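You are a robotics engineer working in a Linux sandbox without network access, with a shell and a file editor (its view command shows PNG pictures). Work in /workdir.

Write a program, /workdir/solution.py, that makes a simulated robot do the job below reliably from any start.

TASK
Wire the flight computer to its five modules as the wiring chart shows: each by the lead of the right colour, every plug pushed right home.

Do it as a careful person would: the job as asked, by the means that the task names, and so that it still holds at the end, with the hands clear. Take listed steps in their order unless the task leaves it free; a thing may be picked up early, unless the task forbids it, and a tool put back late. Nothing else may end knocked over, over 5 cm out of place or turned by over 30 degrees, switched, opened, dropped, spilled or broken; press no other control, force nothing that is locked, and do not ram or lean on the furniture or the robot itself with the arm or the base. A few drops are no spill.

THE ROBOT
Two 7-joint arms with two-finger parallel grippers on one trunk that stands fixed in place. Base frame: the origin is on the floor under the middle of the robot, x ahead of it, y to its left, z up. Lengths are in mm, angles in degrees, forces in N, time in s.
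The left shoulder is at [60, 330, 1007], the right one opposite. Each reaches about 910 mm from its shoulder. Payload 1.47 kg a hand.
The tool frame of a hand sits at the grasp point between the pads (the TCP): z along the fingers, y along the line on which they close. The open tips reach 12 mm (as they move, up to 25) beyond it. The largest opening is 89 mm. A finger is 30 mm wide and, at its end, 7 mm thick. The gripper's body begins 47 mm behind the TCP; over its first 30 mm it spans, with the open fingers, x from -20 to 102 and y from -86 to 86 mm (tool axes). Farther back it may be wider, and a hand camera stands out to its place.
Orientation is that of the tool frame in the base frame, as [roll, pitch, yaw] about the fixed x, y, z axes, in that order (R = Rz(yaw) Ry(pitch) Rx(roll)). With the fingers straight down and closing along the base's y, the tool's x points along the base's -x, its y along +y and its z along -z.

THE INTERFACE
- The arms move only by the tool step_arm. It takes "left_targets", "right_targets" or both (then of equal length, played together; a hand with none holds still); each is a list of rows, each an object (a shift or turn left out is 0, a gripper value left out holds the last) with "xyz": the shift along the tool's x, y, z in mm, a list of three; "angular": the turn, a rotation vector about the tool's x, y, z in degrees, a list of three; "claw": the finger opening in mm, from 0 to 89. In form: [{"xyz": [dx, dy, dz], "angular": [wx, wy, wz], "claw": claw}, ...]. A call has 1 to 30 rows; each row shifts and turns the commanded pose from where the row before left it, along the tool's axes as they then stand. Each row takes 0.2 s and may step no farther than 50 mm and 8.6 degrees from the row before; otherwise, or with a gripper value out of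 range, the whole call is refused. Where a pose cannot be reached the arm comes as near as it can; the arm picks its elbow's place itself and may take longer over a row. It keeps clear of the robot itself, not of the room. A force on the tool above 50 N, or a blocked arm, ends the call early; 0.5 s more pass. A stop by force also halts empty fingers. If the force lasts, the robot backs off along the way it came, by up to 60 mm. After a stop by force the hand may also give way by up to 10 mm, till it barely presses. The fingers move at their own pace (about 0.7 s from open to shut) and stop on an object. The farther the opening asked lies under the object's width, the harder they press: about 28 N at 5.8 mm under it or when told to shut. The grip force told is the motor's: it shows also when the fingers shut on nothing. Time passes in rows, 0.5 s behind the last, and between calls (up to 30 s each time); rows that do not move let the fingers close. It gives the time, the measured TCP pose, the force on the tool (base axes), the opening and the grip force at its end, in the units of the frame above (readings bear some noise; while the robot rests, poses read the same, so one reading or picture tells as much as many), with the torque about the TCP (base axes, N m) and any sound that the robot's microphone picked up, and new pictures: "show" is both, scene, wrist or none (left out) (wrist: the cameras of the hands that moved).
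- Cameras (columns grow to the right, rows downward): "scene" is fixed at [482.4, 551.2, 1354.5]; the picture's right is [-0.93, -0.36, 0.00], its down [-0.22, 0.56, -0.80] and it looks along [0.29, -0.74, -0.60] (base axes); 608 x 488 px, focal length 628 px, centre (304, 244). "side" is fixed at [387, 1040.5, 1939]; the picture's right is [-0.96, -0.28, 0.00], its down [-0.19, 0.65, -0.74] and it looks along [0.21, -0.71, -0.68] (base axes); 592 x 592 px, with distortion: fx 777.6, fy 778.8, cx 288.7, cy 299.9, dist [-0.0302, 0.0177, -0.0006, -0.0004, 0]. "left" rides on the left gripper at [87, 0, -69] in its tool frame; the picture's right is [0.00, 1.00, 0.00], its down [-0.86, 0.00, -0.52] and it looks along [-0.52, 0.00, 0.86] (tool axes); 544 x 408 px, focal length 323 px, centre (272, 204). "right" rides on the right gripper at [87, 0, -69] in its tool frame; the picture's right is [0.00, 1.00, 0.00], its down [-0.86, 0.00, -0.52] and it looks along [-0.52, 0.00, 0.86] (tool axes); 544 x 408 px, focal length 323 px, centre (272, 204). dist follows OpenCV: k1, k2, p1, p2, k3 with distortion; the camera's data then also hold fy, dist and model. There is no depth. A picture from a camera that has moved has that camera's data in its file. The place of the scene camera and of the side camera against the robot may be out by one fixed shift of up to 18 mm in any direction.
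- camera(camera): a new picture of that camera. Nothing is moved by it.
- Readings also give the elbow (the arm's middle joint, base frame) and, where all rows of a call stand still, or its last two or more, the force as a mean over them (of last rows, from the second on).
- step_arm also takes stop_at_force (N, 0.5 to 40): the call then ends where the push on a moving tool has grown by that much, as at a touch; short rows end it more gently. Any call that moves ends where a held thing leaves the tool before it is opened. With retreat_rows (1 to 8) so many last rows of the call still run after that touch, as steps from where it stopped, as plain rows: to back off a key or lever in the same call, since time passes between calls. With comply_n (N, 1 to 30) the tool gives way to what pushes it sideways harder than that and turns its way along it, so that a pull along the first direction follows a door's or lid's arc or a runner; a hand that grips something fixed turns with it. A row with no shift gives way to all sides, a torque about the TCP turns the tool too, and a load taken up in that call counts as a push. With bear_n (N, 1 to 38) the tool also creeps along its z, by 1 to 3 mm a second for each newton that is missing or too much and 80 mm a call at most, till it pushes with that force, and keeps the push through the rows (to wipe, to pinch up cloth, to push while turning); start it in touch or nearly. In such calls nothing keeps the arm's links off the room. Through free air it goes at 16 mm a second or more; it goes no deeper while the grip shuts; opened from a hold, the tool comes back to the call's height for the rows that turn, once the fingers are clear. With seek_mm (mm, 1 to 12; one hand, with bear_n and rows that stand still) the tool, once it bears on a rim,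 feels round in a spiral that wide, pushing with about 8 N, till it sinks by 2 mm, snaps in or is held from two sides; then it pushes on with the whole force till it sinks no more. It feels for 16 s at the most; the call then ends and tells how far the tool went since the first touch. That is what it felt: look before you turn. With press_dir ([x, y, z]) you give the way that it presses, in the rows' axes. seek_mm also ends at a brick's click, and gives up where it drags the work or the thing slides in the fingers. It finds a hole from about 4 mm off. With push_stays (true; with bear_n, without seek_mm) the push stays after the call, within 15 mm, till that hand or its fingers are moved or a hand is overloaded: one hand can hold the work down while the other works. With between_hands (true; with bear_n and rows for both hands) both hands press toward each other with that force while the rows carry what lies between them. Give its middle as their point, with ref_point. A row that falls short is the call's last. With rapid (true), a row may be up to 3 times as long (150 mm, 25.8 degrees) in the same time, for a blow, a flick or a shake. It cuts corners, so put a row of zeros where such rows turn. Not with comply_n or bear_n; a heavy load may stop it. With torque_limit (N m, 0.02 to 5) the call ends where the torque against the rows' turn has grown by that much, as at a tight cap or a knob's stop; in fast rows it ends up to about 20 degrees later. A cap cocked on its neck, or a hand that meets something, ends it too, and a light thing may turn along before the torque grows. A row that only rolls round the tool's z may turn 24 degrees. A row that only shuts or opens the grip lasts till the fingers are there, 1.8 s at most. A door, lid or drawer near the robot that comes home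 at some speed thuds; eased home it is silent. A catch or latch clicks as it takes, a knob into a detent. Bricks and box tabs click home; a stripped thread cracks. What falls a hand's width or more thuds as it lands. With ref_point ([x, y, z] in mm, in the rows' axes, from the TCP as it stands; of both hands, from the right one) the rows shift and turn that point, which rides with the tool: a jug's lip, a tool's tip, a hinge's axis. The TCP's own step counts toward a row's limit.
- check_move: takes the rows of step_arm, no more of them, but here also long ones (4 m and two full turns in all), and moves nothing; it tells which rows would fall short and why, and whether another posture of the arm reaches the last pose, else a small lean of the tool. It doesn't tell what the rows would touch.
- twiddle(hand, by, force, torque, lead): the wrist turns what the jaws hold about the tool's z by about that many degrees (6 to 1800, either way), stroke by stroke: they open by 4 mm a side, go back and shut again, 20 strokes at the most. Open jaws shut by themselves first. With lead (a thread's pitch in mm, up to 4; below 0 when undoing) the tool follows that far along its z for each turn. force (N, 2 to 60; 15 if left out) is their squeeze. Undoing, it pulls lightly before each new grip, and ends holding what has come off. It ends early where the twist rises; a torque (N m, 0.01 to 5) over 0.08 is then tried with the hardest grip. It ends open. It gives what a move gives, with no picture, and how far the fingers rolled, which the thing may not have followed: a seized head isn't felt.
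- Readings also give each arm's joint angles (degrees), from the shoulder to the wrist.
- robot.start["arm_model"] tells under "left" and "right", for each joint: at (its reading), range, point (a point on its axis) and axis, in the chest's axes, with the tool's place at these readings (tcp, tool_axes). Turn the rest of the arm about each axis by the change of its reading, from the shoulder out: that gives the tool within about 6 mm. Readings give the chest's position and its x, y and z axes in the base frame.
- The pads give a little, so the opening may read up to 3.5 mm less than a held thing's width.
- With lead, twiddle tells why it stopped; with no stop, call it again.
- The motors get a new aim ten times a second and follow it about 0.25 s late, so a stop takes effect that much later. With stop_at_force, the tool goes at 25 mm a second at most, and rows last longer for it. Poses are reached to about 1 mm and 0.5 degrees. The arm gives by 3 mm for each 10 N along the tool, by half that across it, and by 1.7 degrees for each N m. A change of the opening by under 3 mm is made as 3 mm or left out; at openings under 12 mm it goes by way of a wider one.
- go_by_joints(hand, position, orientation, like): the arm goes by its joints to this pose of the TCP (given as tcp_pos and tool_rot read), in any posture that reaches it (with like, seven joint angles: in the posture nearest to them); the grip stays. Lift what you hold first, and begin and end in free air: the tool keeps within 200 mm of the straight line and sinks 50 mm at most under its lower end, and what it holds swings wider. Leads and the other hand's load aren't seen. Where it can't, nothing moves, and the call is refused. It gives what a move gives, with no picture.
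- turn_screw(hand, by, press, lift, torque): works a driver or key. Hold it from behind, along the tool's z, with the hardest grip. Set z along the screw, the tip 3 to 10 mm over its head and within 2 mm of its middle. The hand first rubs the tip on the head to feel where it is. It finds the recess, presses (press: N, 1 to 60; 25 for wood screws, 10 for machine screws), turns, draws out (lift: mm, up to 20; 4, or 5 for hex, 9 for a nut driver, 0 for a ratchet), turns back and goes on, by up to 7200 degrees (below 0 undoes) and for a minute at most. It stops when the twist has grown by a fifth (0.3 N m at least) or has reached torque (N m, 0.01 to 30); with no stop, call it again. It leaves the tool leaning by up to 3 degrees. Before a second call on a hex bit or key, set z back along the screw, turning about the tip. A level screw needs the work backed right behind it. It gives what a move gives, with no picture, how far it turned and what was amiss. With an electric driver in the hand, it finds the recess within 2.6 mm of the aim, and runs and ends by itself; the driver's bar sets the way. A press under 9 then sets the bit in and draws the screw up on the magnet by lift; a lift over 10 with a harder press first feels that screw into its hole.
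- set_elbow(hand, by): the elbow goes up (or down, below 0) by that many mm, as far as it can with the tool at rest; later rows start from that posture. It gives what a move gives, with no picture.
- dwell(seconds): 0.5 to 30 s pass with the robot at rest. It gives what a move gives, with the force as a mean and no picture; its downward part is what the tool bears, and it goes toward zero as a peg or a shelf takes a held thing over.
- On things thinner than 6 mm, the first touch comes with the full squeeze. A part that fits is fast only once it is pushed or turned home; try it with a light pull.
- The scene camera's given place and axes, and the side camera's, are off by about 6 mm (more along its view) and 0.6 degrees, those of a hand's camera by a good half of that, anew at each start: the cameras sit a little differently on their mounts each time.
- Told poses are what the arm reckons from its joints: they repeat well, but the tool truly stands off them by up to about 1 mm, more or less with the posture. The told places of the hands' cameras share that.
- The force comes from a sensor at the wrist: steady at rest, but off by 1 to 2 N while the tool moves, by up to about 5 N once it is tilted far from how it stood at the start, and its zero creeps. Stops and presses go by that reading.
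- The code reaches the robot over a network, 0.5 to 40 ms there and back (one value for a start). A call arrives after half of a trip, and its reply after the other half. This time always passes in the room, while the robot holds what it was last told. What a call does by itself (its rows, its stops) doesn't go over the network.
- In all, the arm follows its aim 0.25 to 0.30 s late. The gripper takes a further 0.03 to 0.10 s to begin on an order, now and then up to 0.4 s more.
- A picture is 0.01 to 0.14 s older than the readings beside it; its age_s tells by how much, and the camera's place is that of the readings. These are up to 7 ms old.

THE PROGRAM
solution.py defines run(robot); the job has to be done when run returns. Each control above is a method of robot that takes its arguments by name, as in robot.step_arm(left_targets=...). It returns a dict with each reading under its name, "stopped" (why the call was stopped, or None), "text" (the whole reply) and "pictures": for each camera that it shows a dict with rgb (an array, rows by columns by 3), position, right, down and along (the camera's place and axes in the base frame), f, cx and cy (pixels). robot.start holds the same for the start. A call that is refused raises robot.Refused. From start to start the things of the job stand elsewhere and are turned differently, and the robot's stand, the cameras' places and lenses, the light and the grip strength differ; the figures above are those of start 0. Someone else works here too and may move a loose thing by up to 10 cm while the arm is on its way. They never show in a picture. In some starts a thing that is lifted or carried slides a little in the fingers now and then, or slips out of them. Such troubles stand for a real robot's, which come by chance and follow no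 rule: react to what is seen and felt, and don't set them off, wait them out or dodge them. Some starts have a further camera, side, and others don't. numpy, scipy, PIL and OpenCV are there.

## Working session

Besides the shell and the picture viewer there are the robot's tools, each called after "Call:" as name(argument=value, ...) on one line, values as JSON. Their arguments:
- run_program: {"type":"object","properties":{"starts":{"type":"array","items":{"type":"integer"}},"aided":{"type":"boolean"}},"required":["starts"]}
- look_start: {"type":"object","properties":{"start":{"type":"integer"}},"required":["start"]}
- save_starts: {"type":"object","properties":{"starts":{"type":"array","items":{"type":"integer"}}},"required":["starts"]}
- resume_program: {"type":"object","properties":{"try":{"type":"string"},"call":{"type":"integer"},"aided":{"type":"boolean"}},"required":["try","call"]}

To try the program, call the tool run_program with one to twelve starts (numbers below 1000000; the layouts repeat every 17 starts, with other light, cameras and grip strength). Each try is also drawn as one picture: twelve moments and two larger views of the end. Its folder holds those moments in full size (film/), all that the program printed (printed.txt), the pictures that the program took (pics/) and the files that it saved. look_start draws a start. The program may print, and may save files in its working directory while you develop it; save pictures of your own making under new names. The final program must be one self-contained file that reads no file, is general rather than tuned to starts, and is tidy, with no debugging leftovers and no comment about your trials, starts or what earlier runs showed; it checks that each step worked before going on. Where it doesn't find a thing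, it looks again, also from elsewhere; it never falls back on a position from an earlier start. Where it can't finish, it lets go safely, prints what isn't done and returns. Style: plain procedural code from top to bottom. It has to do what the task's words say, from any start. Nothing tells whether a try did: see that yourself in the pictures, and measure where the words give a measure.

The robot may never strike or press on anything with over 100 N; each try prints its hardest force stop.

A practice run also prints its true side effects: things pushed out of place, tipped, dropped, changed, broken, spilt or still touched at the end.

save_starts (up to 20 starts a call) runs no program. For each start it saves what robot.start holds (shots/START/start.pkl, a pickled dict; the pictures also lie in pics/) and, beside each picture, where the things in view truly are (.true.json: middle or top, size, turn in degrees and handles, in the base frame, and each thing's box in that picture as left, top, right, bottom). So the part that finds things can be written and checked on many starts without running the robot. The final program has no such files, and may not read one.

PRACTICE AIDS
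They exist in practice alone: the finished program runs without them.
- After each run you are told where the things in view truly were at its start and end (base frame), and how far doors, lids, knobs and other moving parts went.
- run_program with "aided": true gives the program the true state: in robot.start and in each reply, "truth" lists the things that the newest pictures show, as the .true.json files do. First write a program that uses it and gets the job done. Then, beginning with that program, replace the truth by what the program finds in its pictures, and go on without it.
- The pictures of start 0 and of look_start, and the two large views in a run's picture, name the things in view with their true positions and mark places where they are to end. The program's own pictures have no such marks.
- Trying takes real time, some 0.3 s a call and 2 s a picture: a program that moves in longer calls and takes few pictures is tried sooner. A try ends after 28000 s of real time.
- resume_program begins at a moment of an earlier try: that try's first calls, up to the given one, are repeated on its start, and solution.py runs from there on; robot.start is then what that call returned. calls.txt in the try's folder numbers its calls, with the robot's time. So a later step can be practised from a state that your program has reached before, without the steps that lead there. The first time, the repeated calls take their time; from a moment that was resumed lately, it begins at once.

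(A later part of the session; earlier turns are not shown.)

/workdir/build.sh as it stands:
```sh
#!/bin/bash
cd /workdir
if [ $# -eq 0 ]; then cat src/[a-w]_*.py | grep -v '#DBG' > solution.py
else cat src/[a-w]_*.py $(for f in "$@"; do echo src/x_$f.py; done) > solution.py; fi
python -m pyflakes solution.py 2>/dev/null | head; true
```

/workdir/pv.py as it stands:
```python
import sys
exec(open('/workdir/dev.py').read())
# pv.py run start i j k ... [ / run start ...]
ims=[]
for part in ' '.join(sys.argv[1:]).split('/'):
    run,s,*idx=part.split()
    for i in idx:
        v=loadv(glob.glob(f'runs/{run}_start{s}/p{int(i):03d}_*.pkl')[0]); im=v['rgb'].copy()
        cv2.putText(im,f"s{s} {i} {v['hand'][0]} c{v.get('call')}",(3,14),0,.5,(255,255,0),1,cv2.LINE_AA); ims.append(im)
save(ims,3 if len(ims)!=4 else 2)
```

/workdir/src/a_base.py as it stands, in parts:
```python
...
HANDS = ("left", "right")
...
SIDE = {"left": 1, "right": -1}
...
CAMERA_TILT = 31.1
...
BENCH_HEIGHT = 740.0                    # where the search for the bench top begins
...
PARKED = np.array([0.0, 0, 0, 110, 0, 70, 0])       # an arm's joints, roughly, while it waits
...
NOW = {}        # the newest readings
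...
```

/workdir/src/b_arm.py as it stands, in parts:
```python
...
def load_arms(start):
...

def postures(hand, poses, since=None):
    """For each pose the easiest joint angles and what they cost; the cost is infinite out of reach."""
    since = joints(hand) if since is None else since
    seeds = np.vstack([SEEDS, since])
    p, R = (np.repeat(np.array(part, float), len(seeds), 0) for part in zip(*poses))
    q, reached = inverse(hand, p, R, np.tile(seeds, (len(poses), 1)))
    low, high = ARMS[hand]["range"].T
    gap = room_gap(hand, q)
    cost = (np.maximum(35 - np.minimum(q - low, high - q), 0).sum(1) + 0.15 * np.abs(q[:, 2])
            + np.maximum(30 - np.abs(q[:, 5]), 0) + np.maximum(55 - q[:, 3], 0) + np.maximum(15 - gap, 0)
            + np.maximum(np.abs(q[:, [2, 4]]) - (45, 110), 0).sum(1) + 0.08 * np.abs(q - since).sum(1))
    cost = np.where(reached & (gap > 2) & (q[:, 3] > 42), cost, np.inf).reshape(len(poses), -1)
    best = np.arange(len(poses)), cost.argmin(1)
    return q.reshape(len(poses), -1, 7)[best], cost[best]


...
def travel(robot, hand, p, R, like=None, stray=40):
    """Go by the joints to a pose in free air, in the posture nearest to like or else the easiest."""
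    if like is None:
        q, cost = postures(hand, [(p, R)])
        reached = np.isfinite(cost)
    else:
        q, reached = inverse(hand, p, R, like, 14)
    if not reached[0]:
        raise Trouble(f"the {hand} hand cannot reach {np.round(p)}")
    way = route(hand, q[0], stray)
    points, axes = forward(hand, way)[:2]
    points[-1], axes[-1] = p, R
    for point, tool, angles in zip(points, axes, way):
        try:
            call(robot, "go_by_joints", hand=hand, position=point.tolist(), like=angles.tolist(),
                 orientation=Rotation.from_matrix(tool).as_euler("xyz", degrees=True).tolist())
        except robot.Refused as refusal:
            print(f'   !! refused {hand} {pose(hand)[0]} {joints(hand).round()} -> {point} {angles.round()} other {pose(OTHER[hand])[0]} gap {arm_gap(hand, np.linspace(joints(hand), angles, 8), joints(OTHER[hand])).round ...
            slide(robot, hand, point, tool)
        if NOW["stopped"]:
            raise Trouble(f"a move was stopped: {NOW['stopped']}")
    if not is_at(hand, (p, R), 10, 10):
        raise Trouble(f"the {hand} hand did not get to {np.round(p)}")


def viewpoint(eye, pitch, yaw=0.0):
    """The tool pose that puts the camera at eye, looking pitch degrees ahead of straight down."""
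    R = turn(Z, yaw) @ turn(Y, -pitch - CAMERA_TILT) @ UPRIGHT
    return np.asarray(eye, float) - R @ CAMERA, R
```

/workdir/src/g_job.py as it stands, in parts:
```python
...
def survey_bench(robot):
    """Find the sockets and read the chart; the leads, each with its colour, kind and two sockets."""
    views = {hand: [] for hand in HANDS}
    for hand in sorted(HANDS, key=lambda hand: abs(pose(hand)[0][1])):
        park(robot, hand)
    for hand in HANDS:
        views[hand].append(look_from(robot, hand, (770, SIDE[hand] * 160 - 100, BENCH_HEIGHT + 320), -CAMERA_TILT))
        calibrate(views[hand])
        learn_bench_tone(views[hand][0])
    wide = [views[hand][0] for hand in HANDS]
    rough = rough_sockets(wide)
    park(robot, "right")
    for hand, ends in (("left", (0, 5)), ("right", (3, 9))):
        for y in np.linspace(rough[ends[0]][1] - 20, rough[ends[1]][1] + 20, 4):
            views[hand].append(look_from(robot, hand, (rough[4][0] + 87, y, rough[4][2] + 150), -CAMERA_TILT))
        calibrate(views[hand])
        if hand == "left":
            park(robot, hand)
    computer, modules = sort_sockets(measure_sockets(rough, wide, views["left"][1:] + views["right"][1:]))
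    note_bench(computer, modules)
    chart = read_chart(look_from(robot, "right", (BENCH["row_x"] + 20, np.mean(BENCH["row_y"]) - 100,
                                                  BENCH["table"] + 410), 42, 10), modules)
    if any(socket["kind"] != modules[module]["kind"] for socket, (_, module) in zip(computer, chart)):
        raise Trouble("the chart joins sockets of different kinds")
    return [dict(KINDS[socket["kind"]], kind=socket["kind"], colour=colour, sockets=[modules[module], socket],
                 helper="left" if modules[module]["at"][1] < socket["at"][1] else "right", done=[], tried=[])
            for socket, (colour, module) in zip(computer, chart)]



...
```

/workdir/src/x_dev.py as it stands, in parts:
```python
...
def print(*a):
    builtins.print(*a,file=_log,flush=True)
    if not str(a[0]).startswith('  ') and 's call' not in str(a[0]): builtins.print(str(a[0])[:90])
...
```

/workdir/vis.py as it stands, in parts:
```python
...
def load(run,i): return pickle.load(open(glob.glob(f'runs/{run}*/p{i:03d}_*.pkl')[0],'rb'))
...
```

Call:
run_program(starts=[1,5,14,19], aided=true)

```text
start 1: the program crashed; ended at 7 s after 2 calls; force stops 0; side effects: none; picture: runs/020_start1/film.png
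truly, at the start (base frame, mm): white lead middle [826.0, 221.0, 743.0]; white plug middle [722.0, 262.0, 745.0], turned -97.0 degrees; white plug middle [715.0, 207.0, 745.0], turned -97.0 degrees; yellow lead middle [801.0, 114.0, 743.0]; yellow plug middle [687.0, 126.0, 746.0], turned -82.0 degrees; yellow plug middle [695.0, 70.0, 746.0], turned -82.0 degrees; green lead middle [788.0, 9.0, 743.0]; green plug middle [679.0, -22.0, 746.0], turned -60.0 degrees; green plug middle [707.0, -70.0, 746.0], turned -60.0 degrees; blue lead middle [790.0, -155.0, 743.0]; blue plug middle [689.0, -129.0, 746.0], turned -107.0 degrees; blue plug middle [673.0, -182.0, 746.0], turned -107.0 degrees; red lead middle [842.0, -245.0, 743.0]; red plug middle [740.0, -195.0, 746.0], turned -84.0 degrees; red plug middle [746.0, -250.0, 746.0], turned -85.0 degrees; brown carton back wall middle [415.0, 735.0, 751.0], turned to 178.0 degrees (shut 90.0, open 0.0)
truly, at the end (base frame, mm): white lead middle [826.0, 221.0, 743.0]; white plug middle [722.0, 262.0, 745.0], turned -97.0 degrees; white plug middle [715.0, 207.0, 745.0], turned -97.0 degrees; yellow lead middle [801.0, 114.0, 743.0]; yellow plug middle [687.0, 126.0, 746.0], turned -82.0 degrees; yellow plug middle [695.0, 70.0, 746.0], turned -82.0 degrees; green lead middle [788.0, 9.0, 743.0]; green plug middle [679.0, -22.0, 746.0], turned -60.0 degrees; green plug middle [707.0, -70.0, 746.0], turned -60.0 degrees; blue lead middle [790.0, -155.0, 743.0]; blue plug middle [689.0, -129.0, 746.0], turned -107.0 degrees; blue plug middle [673.0, -182.0, 746.0], turned -107.0 degrees; red lead middle [842.0, -245.0, 743.0]; red plug middle [740.0, -195.0, 746.0], turned -84.0 degrees; red plug middle [746.0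, -250.0, 746.0], turned -85.0 degrees; red tape gun middle [464.0, 449.0, 769.0], turned 2.0 degrees
truly, parts that move: brown carton back wall turns from 90 (shut) to 0 (open) degrees: 178 at the start, 178 to 178 on the way, 178 at the end
Traceback (most recent call last):
  File "solution.py", line 1128, in run
    leads = survey_bench(robot)
  File "solution.py", line 1029, in survey_bench
    views[hand].append(look_from(robot, hand, (770, SIDE[hand] * 160 - 100, BENCH_HEIGHT + 320), -CAMERA_TILT))
                       ~~~~~~~~~^^^^^^^^^^^^^^^^^^^^^^^^^^^^^^^^^^^^^^^^^^^^^^^^^^^^^^^^^^^^^^^^^^^^^^^^^^^^^^
  File "solution.py", line 1019, in look_from
    travel(robot, hand, *viewpoint(eye, pitch, yaw))
    ~~~~~~^^^^^^^^^^^^^^^^^^^^^^^^^^^^^^^^^^^^^^^^^^
  File "solution.py", line 272, in travel
    raise Trouble(f"the {hand} hand cannot reach {np.round(p)}")
<run_path>.Trouble: the left hand cannot reach [683.  60. 991.]

start 5: the program crashed; ended at 8 s after 3 calls; force stops 0; side effects: none; picture: runs/020_start5/film.png
truly, at the start (base frame, mm): white lead middle [813.0, 65.0, 743.0]; white plug middle [715.0, 120.0, 745.0], turned -104.0 degrees; white plug middle [702.0, 66.0, 746.0], turned -106.0 degrees; yellow lead middle [809.0, 18.0, 744.0]; yellow plug middle [695.0, 24.0, 746.0], turned -81.0 degrees; yellow plug middle [706.0, -31.0, 746.0], turned -79.0 degrees; green lead middle [801.0, -134.0, 744.0]; green plug middle [702.0, -79.0, 746.0], turned -106.0 degrees; green plug middle [688.0, -133.0, 746.0], turned -103.0 degrees; blue lead middle [820.0, -208.0, 744.0]; blue plug middle [709.0, -233.0, 746.0], turned -65.0 degrees; blue plug middle [733.0, -280.0, 746.0], turned -64.0 degrees; red lead middle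 [799.0, -446.0, 743.0]; red plug middle [718.0, -369.0, 746.0], turned -119.0 degrees; red plug middle [691.0, -418.0, 746.0], turned -119.0 degrees; red tape gun middle [464.0, 349.0, 769.0], turned 2.0 degrees
truly, at the end (base frame, mm): white lead middle [813.0, 65.0, 743.0]; white plug middle [715.0, 120.0, 745.0], turned -104.0 degrees; white plug middle [702.0, 66.0, 746.0], turned -106.0 degrees; yellow lead middle [809.0, 18.0, 744.0]; yellow plug middle [695.0, 24.0, 746.0], turned -81.0 degrees; yellow plug middle [706.0, -31.0, 746.0], turned -79.0 degrees; green lead middle [801.0, -134.0, 744.0]; green plug middle [702.0, -79.0, 746.0], turned -106.0 degrees; green plug middle [688.0, -133.0, 746.0], turned -103.0 degrees; blue lead middle [820.0, -208.0, 744.0]; blue plug middle [709.0, -233.0, 746.0], turned -65.0 degrees; blue plug middle [733.0, -280.0, 746.0], turned -64.0 degrees; red lead middle [799.0, -446.0, 743.0]; red plug middle [718.0, -369.0, 746.0], turned -119.0 degrees; red plug middle [691.0, -418.0, 746.0], turned -119.0 degrees; red tape gun middle [464.0, 349.0, 769.0], turned 2.0 degrees
Traceback (most recent call last):
  File "solution.py", line 1128, in run
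    leads = survey_bench(robot)
  File "solution.py", line 1029, in survey_bench
    views[hand].append(look_from(robot, hand, (770, SIDE[hand] * 160 - 100, BENCH_HEIGHT + 320), -CAMERA_TILT))
                       ~~~~~~~~~^^^^^^^^^^^^^^^^^^^^^^^^^^^^^^^^^^^^^^^^^^^^^^^^^^^^^^^^^^^^^^^^^^^^^^^^^^^^^^
  File "solution.py", line 1019, in look_from
    travel(robot, hand, *viewpoint(eye, pitch, yaw))
    ~~~~~~^^^^^^^^^^^^^^^^^^^^^^^^^^^^^^^^^^^^^^^^^^
  File "solution.py", line 272, in travel
    raise Trouble(f"the {hand} hand cannot reach {np.round(p)}")
<run_path>.Trouble: the left hand cannot reach [683.  60. 991.]

start 14: the program crashed; ended at 7 s after 2 calls; force stops 0; side effects: none; picture: runs/020_start14/film.png
truly, at the start (base frame, mm): white lead middle [816.0, 117.0, 743.0]; white plug middle [705.0, 104.0, 745.0], turned -69.0 degrees; white plug middle [725.0, 51.0, 745.0], turned -69.0 degrees; yellow lead middle [809.0, -88.0, 743.0]; yellow plug middle [721.0, -16.0, 746.0], turned -115.0 degrees; yellow plug middle [697.0, -66.0, 746.0], turned -115.0 degrees; green lead middle [804.0, -229.0, 744.0]; green plug middle [720.0, -154.0, 746.0], turned -120.0 degrees; green plug middle [692.0, -202.0, 746.0], turned -120.0 degrees; blue lead middle [844.0, -285.0, 743.0]; blue plug middle [776.0, -228.0, 746.0], turned -87.0 degrees; blue plug middle [779.0, -284.0, 746.0], turned -88.0 degrees; red lead middle [805.0, -378.0, 743.0]; red plug middle [693.0, -386.0, 746.0], turned -72.0 degrees; red plug middle [711.0, -439.0, 746.0], turned -72.0 degrees; red tape gun middle [464.0, 299.0, 769.0], turned 2.0 degrees
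truly, at the end (base frame, mm): white lead middle [816.0, 117.0, 743.0]; white plug middle [705.0, 104.0, 745.0], turned -69.0 degrees; white plug middle [725.0, 51.0, 745.0], turned -69.0 degrees; yellow lead middle [809.0, -88.0, 743.0]; yellow plug middle [721.0, -16.0, 746.0], turned -115.0 degrees; yellow plug middle [697.0, -66.0, 746.0], turned -115.0 degrees; green lead middle [804.0, -229.0, 744.0]; green plug middle [720.0, -154.0, 746.0], turned -120.0 degrees; green plug middle [692.0, -202.0, 746.0], turned -120.0 degrees; blue lead middle [844.0, -285.0, 743.0]; blue plug middle [776.0, -228.0, 746.0], turned -87.0 degrees; blue plug middle [779.0, -284.0, 746.0], turned -88.0 degrees; red lead middle [805.0, -378.0, 743.0]; red plug middle [693.0, -386.0, 746.0], turned -72.0 degrees; red plug middle [711.0, -439.0, 746.0], turned -72.0 degrees; yellow camera box middle [385.0, 415.0, 758.0], turned -88.0 degrees
Traceback (most recent call last):
  File "solution.py", line 1128, in run
    leads = survey_bench(robot)
  File "solution.py", line 1029, in survey_bench
    views[hand].append(look_from(robot, hand, (770, SIDE[hand] * 160 - 100, BENCH_HEIGHT + 320), -CAMERA_TILT))
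                       ~~~~~~~~~^^^^^^^^^^^^^^^^^^^^^^^^^^^^^^^^^^^^^^^^^^^^^^^^^^^^^^^^^^^^^^^^^^^^^^^^^^^^^^
  File "solution.py", line 1019, in look_from
    travel(robot, hand, *viewpoint(eye, pitch, yaw))
    ~~~~~~^^^^^^^^^^^^^^^^^^^^^^^^^^^^^^^^^^^^^^^^^^
  File "solution.py", line 272, in travel
    raise Trouble(f"the {hand} hand cannot reach {np.round(p)}")
<run_path>.Trouble: the left hand cannot reach [683.  60. 991.]

start 19: the program crashed; ended at 7 s after 2 calls; force stops 0; side effects: none; picture: runs/020_start19/film.png
truly, at the start (base frame, mm): white lead middle [802.0, 180.0, 744.0]; white plug middle [714.0, 250.0, 745.0], turned -113.0 degrees; white plug middle [692.0, 198.0, 745.0], turned -113.0 degrees; yellow lead middle [808.0, 135.0, 743.0]; yellow plug middle [692.0, 156.0, 746.0], turned -90.0 degrees; yellow plug middle [702.0, 101.0, 746.0], turned -87.0 degrees; green lead middle [794.0, 5.0, 743.0]; green plug middle [680.0, 6.0, 746.0], turned -77.0 degrees; green plug middle [693.0, -48.0, 746.0], turned -77.0 degrees; blue lead middle [834.0, -146.0, 743.0]; blue plug middle [730.0, -119.0, 746.0], turned -99.0 degrees; blue plug middle [722.0, -175.0, 746.0], turned -99.0 degrees; red lead middle [814.0, -329.0, 743.0]; red plug middle [724.0, -263.0, 746.0], turned -111.0 degrees; red plug middle [703.0, -315.0, 746.0], turned -111.0 degrees; red tape gun middle [464.0, 449.0, 769.0], turned 2.0 degrees
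truly, at the end (base frame, mm): white lead middle [802.0, 180.0, 744.0]; white plug middle [714.0, 250.0, 745.0], turned -113.0 degrees; white plug middle [692.0, 198.0, 745.0], turned -113.0 degrees; yellow lead middle [808.0, 135.0, 743.0]; yellow plug middle [692.0, 156.0, 746.0], turned -90.0 degrees; yellow plug middle [702.0, 101.0, 746.0], turned -87.0 degrees; green lead middle [794.0, 5.0, 743.0]; green plug middle [680.0, 6.0, 746.0], turned -77.0 degrees; green plug middle [693.0, -48.0, 746.0], turned -77.0 degrees; blue lead middle [834.0, -146.0, 743.0]; blue plug middle [730.0, -119.0, 746.0], turned -99.0 degrees; blue plug middle [722.0, -175.0, 746.0], turned -99.0 degrees; red lead middle [814.0, -329.0, 743.0]; red plug middle [724.0, -263.0, 746.0], turned -111.0 degrees; red plug middle [703.0, -315.0, 746.0], turned -111.0 degrees; red tape gun middle [464.0, 449.0, 769.0], turned 2.0 degrees
Traceback (most recent call last):
  File "solution.py", line 1128, in run
    leads = survey_bench(robot)
  File "solution.py", line 1029, in survey_bench
    views[hand].append(look_from(robot, hand, (770, SIDE[hand] * 160 - 100, BENCH_HEIGHT + 320), -CAMERA_TILT))
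                       ~~~~~~~~~^^^^^^^^^^^^^^^^^^^^^^^^^^^^^^^^^^^^^^^^^^^^^^^^^^^^^^^^^^^^^^^^^^^^^^^^^^^^^^
  File "solution.py", line 1019, in look_from
    travel(robot, hand, *viewpoint(eye, pitch, yaw))
    ~~~~~~^^^^^^^^^^^^^^^^^^^^^^^^^^^^^^^^^^^^^^^^^^
  File "solution.py", line 272, in travel
    raise Trouble(f"the {hand} hand cannot reach {np.round(p)}")
<run_path>.Trouble: the left hand cannot reach [683.  60. 991.]
```

```bash
cd /workdir && python - <<'E'
import re
s=open('src/b_arm.py').read()
s=s.replace("def postures(hand, poses, since=None):","def postures(hand, poses, since=None, bend=42):")
s=s.replace("(q[:, 3] > 42)","(q[:, 3] > bend)")
s=s.replace("q, cost = postures(hand, [(p, R)])\n        reached","q, cost = postures(hand, [(p, R)], bend=15)\n        reached")
open('src/b_arm.py','w').write(s)
E
cat > t21.py <<'E'
exec(open('dev.py').read())
st=pickle.load(open('shots/0/start.pkl','rb')); load_arms(st); NOW.update(st)
for h in HANDS: NOW[h+'_joint angles']=PARKED
def chk(h,eye,pitch,yaw=0):
    q,c=postures(h,[viewpoint(eye,pitch,yaw)],bend=15); return f'{c[0]:.0f}({q[0,3]:.0f})'
for h in HANDS: print(h,chk(h,(770, SIDE[h] * 160 - 100, BENCH_HEIGHT + 320), -CAMERA_TILT))
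for h in HANDS: print(h,[ (y,chk(h,(670,y,919),-CAMERA_TILT)) for y in range(-450,300,50)])
for h in HANDS: print(h,[ (y,chk(h,(673,y,1130),0)) for y in range(-450,300,50)])
for x in (635,700,775):
  for h in HANDS: print(x,h,[ (y,chk(h,(x,y,1015),0)) for y in range(-550,400,100)])
E
python t21.py; ./build.sh dev
```

```text
left 38(34)
right 8(69)
left [(-450, 'inf(7)'), (-400, 'inf(12)'), (-350, 'inf(16)'), (-300, 'inf(21)'), (-250, 'inf(42)'), (-200, 'inf(41)'), (-150, '32(41)'), (-100, '15(64)'), (-50, '13(77)'), (0, '12(87)'), (50, '10(95)'), (100, '8(101)'), (150, '7(106)'), (200, '6(110)'), (250, '5(112)')]
right [(-450, '6(111)'), (-400, '5(113)'), (-350, '4(114)'), (-300, '4(114)'), (-250, '5(112)'), (-200, '6(110)'), (-150, '7(106)'), (-100, '8(101)'), (-50, '10(95)'), (0, '12(87)'), (50, '13(77)'), (100, '15(64)'), (150, '32(41)'), (200, 'inf(41)'), (250, 'inf(42)')]
left [(-450, 'inf(28)'), (-400, 'inf(34)'), (-350, 'inf(42)'), (-300, 'inf(48)'), (-250, 'inf(48)'), (-200, 'inf(49)'), (-150, '19(57)'), (-100, '17(73)'), (-50, '15(85)'), (0, '14(94)'), (50, '13(102)'), (100, '11(108)'), (150, '9(113)'), (200, '8(117)'), (250, '7(119)')]
right [(-450, '8(117)'), (-400, '7(120)'), (-350, '6(121)'), (-300, '6(121)'), (-250, '7(119)'), (-200, '8(117)'), (-150, '9(113)'), (-100, '11(108)'), (-50, '13(102)'), (0, '14(94)'), (50, '15(85)'), (100, '17(73)'), (150, '19(57)'), (200, 'inf(49)'), (250, 'inf(48)')]
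635 left [(-550, 'inf(28)'), (-450, 'inf(42)'), (-350, 'inf(9)'), (-250, '43(36)'), (-150, '20(80)'), (-50, '18(102)'), (50, '21(117)'), (150, '28(128)'), (250, '31(135)'), (350, '30(138)')]
635 right [(-550, '25(124)'), (-450, '30(133)'), (-350, '30(138)'), (-250, '31(135)'), (-150, '28(128)'), (-50, '21(117)'), (50, '18(102)'), (150, '20(80)'), (250, '43(36)'), (350, 'inf(9)')]
700 left [(-550, 'inf(14)'), (-450, 'inf(12)'), (-350, 'inf(38)'), (-250, 'inf(48)'), (-150, '20(62)'), (-50, '18(87)'), (50, '18(103)'), (150, '24(114)'), (250, '28(122)'), (350, '26(123)')]
700 right [(-550, '22(110)'), (-450, '28(120)'), (-350, '26(123)'), (-250, '28(122)'), (-150, '24(114)'), (-50, '18(103)'), (50, '18(87)'), (150, '20(62)'), (250, 'inf(48)'), (350, 'inf(38)')]
775 left [(-550, 'inf(-1)'), (-450, 'inf(5)'), (-350, 'inf(14)'), (-250, 'inf(32)'), (-150, 'inf(28)'), (-50, '19(65)'), (50, '17(84)'), (150, '20(95)'), (250, '21(104)'), (350, '19(105)')]
775 right [(-550, '18(92)'), (-450, '21(102)'), (-350, '19(105)'), (-250, '21(104)'), (-150, '20(95)'), (-50, '17(84)'), (50, '19(64)'), (150, 'inf(28)'), (250, 'inf(32)'), (350, 'inf(14)')]
```

```bash
cd /workdir && python - <<'E'
s=open('src/g_job.py').read()
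s=s.replace("""        for y in np.linspace(rough[ends[0]][1] - 20, rough[ends[1]][1] + 20, 4):
""","""        first, last = (SIDE[hand] * max(SIDE[hand] * y, -120) for y in (rough[ends[0]][1] - 20, rough[ends[1]][1] + 20))
        for y in np.linspace(first, last, 4):
""")
open('src/g_job.py','w').write(s)
E
./build.sh dev
```

```text
(no output)
```

Call:
run_program(starts=[1,5,14,19], aided=true)

```text
start 1: the program ran to its end; ended at 395 s after 272 calls; force stops 0; side effects: lm white lead b is still touched; picture: runs/021_start1/film.png
truly, at the start (base frame, mm): white lead middle [826.0, 221.0, 743.0]; white plug middle [722.0, 262.0, 745.0], turned -97.0 degrees; white plug middle [715.0, 207.0, 745.0], turned -97.0 degrees; yellow lead middle [801.0, 114.0, 743.0]; yellow plug middle [687.0, 126.0, 746.0], turned -82.0 degrees; yellow plug middle [695.0, 70.0, 746.0], turned -82.0 degrees; green lead middle [788.0, 9.0, 743.0]; green plug middle [679.0, -22.0, 746.0], turned -60.0 degrees; green plug middle [707.0, -70.0, 746.0], turned -60.0 degrees; blue lead middle [790.0, -155.0, 743.0]; blue plug middle [689.0, -129.0, 746.0], turned -107.0 degrees; blue plug middle [673.0, -182.0, 746.0], turned -107.0 degrees; red lead middle [842.0, -245.0, 743.0]; red plug middle [740.0, -195.0, 746.0], turned -84.0 degrees; red plug middle [746.0, -250.0, 746.0], turned -85.0 degrees; brown carton back wall middle [415.0, 735.0, 751.0], turned to 178.0 degrees (shut 90.0, open 0.0)
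truly, at the end (base frame, mm): white lead middle [652.0, -29.0, 1138.0]; white plug middle [671.0, -25.0, 940.0], turned 30.0 degrees; white plug middle [638.0, 24.0, 1259.0], turned -155.0 degrees; yellow lead middle [801.0, 114.0, 743.0]; yellow plug middle [687.0, 126.0, 746.0], turned -82.0 degrees; yellow plug middle [695.0, 70.0, 746.0], turned -82.0 degrees; green lead middle [788.0, 9.0, 743.0]; green plug middle [679.0, -22.0, 746.0], turned -60.0 degrees; green plug middle [707.0, -70.0, 746.0], turned -60.0 degrees; blue lead middle [564.0, 181.0, 867.0]; blue plug middle [583.0, 170.0, 781.0], turned -89.0 degrees; blue plug middle [583.0, 97.0, 781.0], turned 0.0 degrees; red lead middle [842.0, -245.0, 743.0]; red plug middle [740.0, -195.0, 746.0], turned -84.0 degrees; red plug middle [746.0, -250.0, 746.0], turned -85.0 degrees
truly, parts that move: brown carton back wall turns from 90 (shut) to 0 (open) degrees: 178 at the start, 178 to 178 on the way, 178 at the end
blue lead: the plug is no longer where it was
white lead: no plug is seen hanging
white lead: no plug is seen hanging
white lead: no plug is seen hanging
white lead: no plug is seen hanging
white lead: no plug is seen hanging
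white lead: no plug is seen hanging
white lead: no plug is seen hanging
white lead: no plug is seen hanging
white lead: no plug is seen hanging
white lead: no plug is seen hanging
white lead: no plug is seen hanging
white lead: no plug is seen hanging
white lead: no plug is seen hanging

start 5: the program ran to its end; ended at 275 s after 194 calls; force stops 0; side effects: lm blue lead b is still touched; lm blue lead is still touched; picture: runs/021_start5/film.png
truly, at the start (base frame, mm): white lead middle [813.0, 65.0, 743.0]; white plug middle [715.0, 120.0, 745.0], turned -104.0 degrees; white plug middle [702.0, 66.0, 746.0], turned -106.0 degrees; yellow lead middle [809.0, 18.0, 744.0]; yellow plug middle [695.0, 24.0, 746.0], turned -81.0 degrees; yellow plug middle [706.0, -31.0, 746.0], turned -79.0 degrees; green lead middle [801.0, -134.0, 744.0]; green plug middle [702.0, -79.0, 746.0], turned -106.0 degrees; green plug middle [688.0, -133.0, 746.0], turned -103.0 degrees; blue lead middle [820.0, -208.0, 744.0]; blue plug middle [709.0, -233.0, 746.0], turned -65.0 degrees; blue plug middle [733.0, -280.0, 746.0], turned -64.0 degrees; red lead middle [799.0, -446.0, 743.0]; red plug middle [718.0, -369.0, 746.0], turned -119.0 degrees; red plug middle [691.0, -418.0, 746.0], turned -119.0 degrees; red tape gun middle [464.0, 349.0, 769.0], turned 2.0 degrees
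truly, at the end (base frame, mm): white lead middle [813.0, 65.0, 743.0]; white plug middle [715.0, 120.0, 745.0], turned -104.0 degrees; white plug middle [702.0, 66.0, 746.0], turned -106.0 degrees; yellow lead middle [809.0, 18.0, 744.0]; yellow plug middle [695.0, 24.0, 746.0], turned -81.0 degrees; yellow plug middle [706.0, -31.0, 746.0], turned -79.0 degrees; green lead middle [745.0, -173.0, 744.0]; green plug middle [704.0, -74.0, 748.0], turned 14.0 degrees; green plug middle [672.0, -105.0, 746.0], turned 58.0 degrees; blue lead middle [629.0, 1.0, 1291.0]; blue plug middle [624.0, -8.0, 1149.0], turned 75.0 degrees; blue plug middle [628.0, 30.0, 1218.0], turned 130.0 degrees; red lead middle [799.0, -446.0, 743.0]; red plug middle [718.0, -369.0, 746.0], turned -119.0 degrees; red plug middle [691.0, -418.0, 746.0], turned -119.0 degrees
blue lead: no plug is seen hanging
blue lead: the plug did not snap in
blue lead: a move was stopped: stopped in row 10 (right hand): the held thing left the too
The blue lead has slipped out of the right hand.
blue lead: no plug is seen hanging
blue lead: no plug is seen hanging
blue lead: no plug is seen hanging
blue lead: no plug is seen hanging
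blue lead: no plug is seen hanging
blue lead: no plug is seen hanging
blue lead: no plug is seen hanging
blue lead: no plug is seen hanging
blue lead: no plug is seen hanging

start 14: the program ran to its end; ended at 914 s after 609 calls; force stops 0; side effects: lm green lead a is still touched; picture: runs/021_start14/film.png
truly, at the start (base frame, mm): white lead middle [816.0, 117.0, 743.0]; white plug middle [705.0, 104.0, 745.0], turned -69.0 degrees; white plug middle [725.0, 51.0, 745.0], turned -69.0 degrees; yellow lead middle [809.0, -88.0, 743.0]; yellow plug middle [721.0, -16.0, 746.0], turned -115.0 degrees; yellow plug middle [697.0, -66.0, 746.0], turned -115.0 degrees; green lead middle [804.0, -229.0, 744.0]; green plug middle [720.0, -154.0, 746.0], turned -120.0 degrees; green plug middle [692.0, -202.0, 746.0], turned -120.0 degrees; blue lead middle [844.0, -285.0, 743.0]; blue plug middle [776.0, -228.0, 746.0], turned -87.0 degrees; blue plug middle [779.0, -284.0, 746.0], turned -88.0 degrees; red lead middle [805.0, -378.0, 743.0]; red plug middle [693.0, -386.0, 746.0], turned -72.0 degrees; red plug middle [711.0, -439.0, 746.0], turned -72.0 degrees; red tape gun middle [464.0, 299.0, 769.0], turned 2.0 degrees
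truly, at the end (base frame, mm): white lead middle [643.0, -299.0, 826.0]; white plug middle [583.0, -217.0, 783.0], turned 180.0 degrees; white plug middle [583.0, -365.0, 784.0], turned -1.0 degrees; yellow lead middle [549.0, -194.0, 797.0]; yellow plug middle [583.0, -94.0, 781.0], turned 90.0 degrees; yellow plug middle [583.0, -290.0, 781.0], turned 92.0 degrees; green lead middle [645.0, -259.0, 1135.0]; green plug middle [623.0, -311.0, 1256.0], turned -40.0 degrees; green plug middle [664.0, -258.0, 935.0], turned 156.0 degrees; blue lead middle [606.0, 5.0, 851.0]; blue plug middle [583.0, -53.0, 781.0], turned 0.0 degrees; blue plug middle [583.0, 20.0, 781.0], turned 90.0 degrees; red lead middle [632.0, -15.0, 819.0]; red plug middle [583.0, 95.0, 783.0], turned -180.0 degrees; red plug middle [583.0, -135.0, 783.0], turned 0.0 degrees; yellow camera box middle [385.0, 415.0, 758.0], turned -88.0 degrees
white lead: no plug is seen hanging
yellow lead: the plug is no longer where it was
yellow lead: the plug is no longer where it was
yellow lead: the plug is no longer where it was
yellow lead: the plug is no longer where it was
red lead: the plug is no longer where it was
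red lead: the plug did not snap in
green lead: the left hand cannot reach [ 694. -191.  929.]
green lead: the left hand cannot reach [ 693. -190.  930.]
green lead: the left hand cannot reach [ 695. -191.  929.]
green lead: the left hand cannot reach [ 693. -190.  930.]
green lead: the left hand cannot reach [ 695. -191.  929.]
green lead: the left hand cannot reach [ 694. -191.  929.]
green lead: the left hand cannot reach [ 694. -191.  929.]
green lead: the left hand cannot reach [ 694. -191.  930.]
green lead: the left hand cannot reach [ 694. -190.  930.]
green lead: the left hand cannot reach [ 694. -191.  929.]
green lead: the left hand cannot reach [ 694. -191.  929.]
green lead: the left hand cannot reach [ 693. -190.  930.]
green lead: the left hand cannot reach [ 694. -191.  929.]

start 19: the program ran to its end; ended at 696 s after 505 calls; force stops 0; side effects: none; picture: runs/021_start19/film.png
truly, at the start (base frame, mm): white lead middle [802.0, 180.0, 744.0]; white plug middle [714.0, 250.0, 745.0], turned -113.0 degrees; white plug middle [692.0, 198.0, 745.0], turned -113.0 degrees; yellow lead middle [808.0, 135.0, 743.0]; yellow plug middle [692.0, 156.0, 746.0], turned -90.0 degrees; yellow plug middle [702.0, 101.0, 746.0], turned -87.0 degrees; green lead middle [794.0, 5.0, 743.0]; green plug middle [680.0, 6.0, 746.0], turned -77.0 degrees; green plug middle [693.0, -48.0, 746.0], turned -77.0 degrees; blue lead middle [834.0, -146.0, 743.0]; blue plug middle [730.0, -119.0, 746.0], turned -99.0 degrees; blue plug middle [722.0, -175.0, 746.0], turned -99.0 degrees; red lead middle [814.0, -329.0, 743.0]; red plug middle [724.0, -263.0, 746.0], turned -111.0 degrees; red plug middle [703.0, -315.0, 746.0], turned -111.0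 degrees; red tape gun middle [464.0, 449.0, 769.0], turned 2.0 degrees
truly, at the end (base frame, mm): white lead middle [644.0, -149.0, 825.0]; white plug middle [583.0, -67.0, 783.0], turned 180.0 degrees; white plug middle [583.0, -215.0, 783.0], turned -1.0 degrees; yellow lead middle [807.0, 146.0, 743.0]; yellow plug middle [706.0, 128.0, 746.0], turned -64.0 degrees; yellow plug middle [699.0, 108.0, 746.0], turned -81.0 degrees; green lead middle [794.0, 5.0, 743.0]; green plug middle [680.0, 6.0, 746.0], turned -77.0 degrees; green plug middle [693.0, -48.0, 746.0], turned -77.0 degrees; blue lead middle [644.0, 137.0, 799.0]; blue plug middle [583.0, 170.0, 781.0], turned -179.0 degrees; blue plug middle [583.0, 97.0, 781.0], turned -1.0 degrees; red lead middle [814.0, -329.0, 743.0]; red plug middle [724.0, -263.0, 746.0], turned -111.0 degrees; red plug middle [703.0, -315.0, 746.0], turned -111.0 degrees; red tape gun middle [464.0, 449.0, 769.0], turned 2.0 degrees
blue lead: no plug is seen hanging
white lead: no plug is seen hanging
yellow lead: a move was stopped: stopped in row 3 (left hand): the force on the tool chang
yellow lead: the left hand fell short of its aim
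yellow lead: the left hand fell short of its aim
yellow lead: the left hand fell short of its aim
yellow lead: the plug is no longer where it was
yellow lead: the plug is no longer where it was
yellow lead: the plug is no longer where it was
yellow lead: the plug is no longer where it was
yellow lead: a move was stopped: stopped in row 1 (left hand): the arm was blocked (hand o
yellow lead: the plug is no longer where it was
yellow lead: the plug is no longer where it was
yellow lead: the plug is no longer where it was
yellow lead: a move was stopped: stopped in row 3 (left hand): the force on the tool chang
yellow lead: the plug is no longer where it was
```

```bash
cd /workdir && head -42 runs/021_start1/log.txt | cut -c1-220 | sed 's/  */ /g'; echo; head -44 runs/021_start5/log.txt | cut -c1-220| sed 's/  */ /g'
```

```text
39s call 29 pic 11 blue done 0 L None R None
 seen [ 676.6 -182. 746.3] tail [0.96, -0.28, -0.05] thin [0.05, -0.0, 1.0] err [2.1 0.4 0.3] tilt 90 yaw -107.0 z [740.0, 752.0]
 seen [ 693.3 -128.8 747.1] tail [0.95, -0.3, -0.02] thin [0.01, -0.05, 1.0] err [2.9 0.7 1.1] tilt 90 yaw -107.0 z [740.0, 752.0]
 choice right front [-19.5 0. 19.5] cost 4 way [-0.04, 0.03, -1.0] q [14. 44. 0. 87. 2. 51. 29.]
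 relook [-0. -1.2 -0.4] tail [0.96, -0.28, -0.03] share 0.93 err [ 2.1 -0.7 -0.1] tilt 90 yaw -107.0 z [740.0, 752.0]
 shut 12.0 F [-0.2 0.5 0.4]
66s call 49 pic 16 blue done 0 L None R front
 both #23 cost -7 right [ 624.6 -74.7 1254.1] [ 10. 4. 2. 86. 49. 60. -67.] other [651.4 12.5 965.4] [ 29. 24. 3. 123. 13. -32. -9.]
 hangs [616.3 -21.8 907.5] off [-46.5 -29. -36.2] tail [-0.08, -0.31, 0.95] roll 18 err [-34.5 -8.4 -32.9] tilt 14 yaw -132.0 z [912.0, 966.0]
 relook [ 0.1 0.4 -0.3] tail [-0.25, -0.2, 0.95] share -0.99 err [-14.2 0.9 -34.2] tilt 10 yaw -131.0 z [913.0, 967.0]
blue lead: the plug is no longer where it was
88s call 64 pic 19 blue done 0 L None R front
 both #23 cost -21 right [ 624.6 -74.7 1254.1] [ 9. 4. 3. 86. 49. 60. -67.] other [651.4 12.5 965.4] [ 29. 24. 3. 123. 13. -32. -9.]
 hangs [631. -6.5 940.7] off [-31.8 -13.7 -3.1] tail [-0.17, -0.12, 0.98] roll 34 err [ 0.3 -2.3 0.2] tilt 11 yaw -135.0 z [912.0, 966.0]
 relook [ 0.8 0.2 -0.5] tail [-0.17, -0.13, 0.98] share 0.84 err [ 1.1 -2.1 -0.2] tilt 11 yaw -135.0 z [912.0, 966.0]
 shut 12.0 F [ 0.5 0.3 -1.2]
105s call 76 pic 22 blue done 0 L rear R front
 both #34 cost -72 right [642.1 -88.2 936.8] [ 9. 28. 2. 93. 45. 60. -103.] other [629.5 -44. 948.1] [ 40. 36. 4. 116. 30. -50. 36.]
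 insert left snap True 3.6s end [ 1.7 -0.7 -2. ] turned 1.8 open 12.0 F [ 1. 0.1 -1.1] q [ 33. 44. -1. 139. 32. -68. 3.] ['ch: [0.5, -0.2, -10.6]']
121s call 87 pic 24 blue done 1 L None R front
 both #34 cost -81 right [642.1 -88.2 936.8] [ 7. 28. 5. 93. 44. 59. -102.] other [629.5 -44. 948.1] [ 40. 36. 4. 116. 30. -50. 36.]
 taken 12.0 12.0 F [ 1.3 -0.4 -0.5]
133s call 96 pic 25 blue done 1 L rear R None
 insert left snap True 3.6s end [ 0.4 -1. 1.7] turned 1.9 open 12.0 F [ 1.8 -0.1 -1.1] q [ 50. 46. -7. 131. 45. -60. 2.] ['ch: [-0.4, 0.3, -10.5]']
146s call 106 pic 27 white done 0 L None R None
 seen [713.5 207.3 746.5] tail [0.99, -0.13, -0.01] thin [-0.02, -0.27, 0.96] err [-0.5 0.2 1.5] tilt 90 yaw -97.0 z [740.0, 750.0]
 seen [720.9 262.6 747.5] tail [0.99, -0.15, -0.01] thin [-0.05, -0.41, 0.91] err [-0.1 0.4 2.5] tilt 90 yaw -97.0 z [740.0, 750.0]
 choice left front [-19.5 0. 19. ] cost 11 way [-0.01, 0.01, -1.0] q [10. 49. 1. 79. -2. 53. 4.]
 relook [ 0. -0.7 -1.3] tail [0.99, -0.13, -0.01] share 0.91 err [-0.5 -0.5 0.3] tilt 90 yaw -97.0 z [740.0, 750.0]
 shut 17.2 F [-0.1 0.2 -0.1]
177s call 127 pic 32 white done 0 L front R None
 both #17 cost -8 left [ 624.4 49.6 1254.5] [ 13. 5. 2. 85. 47. 58. -64.] other [651.4 -38.1 965.4] [ 23. 23. 6. 126. 7. -33. -7.]
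white lead: no plug is seen hanging
197s call 140 pic 34 white done 0 L front R None
 both #17 cost -20 left [ 624.4 49.6 1254.5] [ 8. 6. 8. 85. 47. 58. -64.] other [651.4 -38.1 965.4] [ 23. 23. 6. 126. 7. -33. -7.]
white lead: no plug is seen hanging
213s call 151 pic 36 white done 0 L front R None
 both #17 cost -20 left [ 624.4 49.6 1254.5] [ 8. 6. 8. 85. 47. 58. -64.] other [651.4 -38.1 965.4] [ 23. 23. 6. 126. 8. -33. -7.]
white lead: no plug is seen hanging
229s call 162 pic 38 white done 0 L front R None
 both #17 cost -20 left [ 624.4 49.6 1254.5] [ 8. 6. 8. 85. 47. 58. -64.] other [651.4 -38.1 965.4] [ 23. 23. 6. 126. 8. -33. -7.]
white lead: no plug is seen hanging

40s call 31 pic 11 blue done 0 L None R None
 seen [ 712.6 -230.2 745.3] tail [0.91, 0.41, -0.0] thin [0.0, -0.0, 1.0] err [ 2.2 2.2 -0.7] tilt 90 yaw -65.0 z [740.0, 752.0]
 seen [ 736.6 -277.4 745.3] tail [0.9, 0.44, -0.0] thin [0.0, 0.0, 1.0] err [ 2.2 1.9 -0.7] tilt 90 yaw -64.0 z [740.0, 752.0]
 choice right front [-19.5 0. 21. ] cost 7 way [0.01, -0.02, -1.0] q [ 6. 47. 3. 82. -4. 51. -13.]
 relook [-0.4 -0.1 0.4] tail [0.91, 0.41, -0.01] share 0.94 err [ 1.8 2.1 -0.3] tilt 90 yaw -65.0 z [740.0, 752.0]
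 shut 12.0 F [ 0.2 -0.2 0. ]
66s call 51 pic 16 blue done 0 L None R front
 both #21 cost -4 right [ 605. -161.1 1254.5] [ 4. -9. 2. 101. 46. 52. -61.] other [653.7 -83.4 965.5] [ 20. 32. 14. 111. -8. -26. -3.]
blue lead: no plug is seen hanging
86s call 64 pic 18 blue done 0 L None R front
 both #21 cost -18 right [ 605. -161.1 1254.5] [ 2. -9. 4. 101. 47. 52. -62.] other [653.7 -83.4 965.5] [ 20. 32. 14. 111. -8. -26. -3.]
 hangs [ 665.2 -100.8 934.2] off [ 1.9 -9.3 -9.6] tail [0.03, -0.02, 1.0] roll 14 err [ 1.2 -0.8 0.7] tilt 3 yaw 134.0 z [906.0, 958.0]
 relook [ 0.4 -0.2 -0.7] tail [0.05, -0.04, 1.0] share 0.86 err [ 1.6 -0.9 0.1] tilt 3 yaw 134.0 z [906.0, 958.0]
 shut 12.0 F [ 0.4 -0.4 -0.8]
103s call 78 pic 21 blue done 0 L rear R front
 both #34 cost -70 right [ 642.7 -187. 936.2] [ 1. 26. -0. 94. 44. 67. -110.] other [ 630.2 -142.5 947.1] [ 48. 47. 7. 93. 49. -46. 19.]
 insert left snap False 7.0s end [ 1.3 -11.1 11.8] turned 4.1 open 12.0 F [ 4.2 -2.2 4.2] q [ 60. 47. -11. 123. 59. -52. -4.] ['ch: [1.8, -10.6, -0.5]']
blue lead: the plug did not snap in
119s call 88 pic 22 blue done 0 L carry R front
 !! stopped 90 step_arm stopped in row 10 (right hand): the held thing left the tool; the commanded pose is now the measured one
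blue lead: a move was stopped: stopped in row 10 (right hand): the held thing left the tool; the commanded pose is now the measured one
The blue lead has slipped out of the right hand.
128s call 93 pic 22 blue done 0 L carry R None
 both #32 cost 47 left [ 624.2 35.1 1248.8] [ 21. 20. 3. 54. 11. 80. -26.] other [652.7 -20.4 891.3] [ 2. 51. 21. 116. -24. -62. -9.]
blue lead: no plug is seen hanging
151s call 106 pic 24 blue done 0 L carry R None
 both #32 cost 5 left [ 624.2 35.1 1248.8] [ 23. 20. -1. 54. 13. 80. -26.] other [652.7 -20.4 891.3] [ 2. 51. 21. 116. -24. -62. -9.]
blue lead: no plug is seen hanging
167s call 117 pic 26 blue done 0 L carry R None
 both #32 cost 5 left [ 624.2 35.1 1248.8] [ 23. 20. -1. 54. 13. 80. -26.] other [652.7 -20.4 891.3] [ 2. 51. 21. 116. -24. -62. -9.]
blue lead: no plug is seen hanging
182s call 128 pic 28 blue done 0 L carry R None
 both #32 cost 5 left [ 624.2 35.1 1248.8] [ 23. 20. -1. 54. 13. 80. -26.] other [652.7 -20.4 891.3] [ 2. 51. 21. 116. -24. -62. -9.]
blue lead: no plug is seen hanging
198s call 139 pic 30 blue done 0 L carry R None
 both #32 cost 5 left [ 624.2 35.1 1248.8] [ 23. 20. -1. 54. 13. 80. -26.] other [652.7 -20.4 891.3] [ 2. 51. 21. 116. -24. -62. -9.]
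blue lead: no plug is seen hanging
213s call 150 pic 32 blue done 0 L carry R None
 both #32 cost 5 left [ 624.2 35.1 1248.8] [ 23. 20. -1. 54. 13. 80. -26.] other [652.7 -20.4 891.3] [ 2. 51. 21. 116. -24. -62. -9.]
blue lead: no plug is seen hanging
229s call 161 pic 34 blue done 0 L carry R None
 both #32 cost 5 left [ 624.2 35.1 1248.8] [ 23. 20. -1. 54. 13. 80. -26.] other [652.7 -20.4 891.3] [ 2. 51. 21. 116. -24. -62. -9.]
blue lead: no plug is seen hanging
244s call 172 pic 36 blue done 0 L carry R None
```

```bash
cd /workdir && python pv.py 021 1 16 17 18 32 33 / 021 5 16 17 19 21
```

```text
(no output)
```

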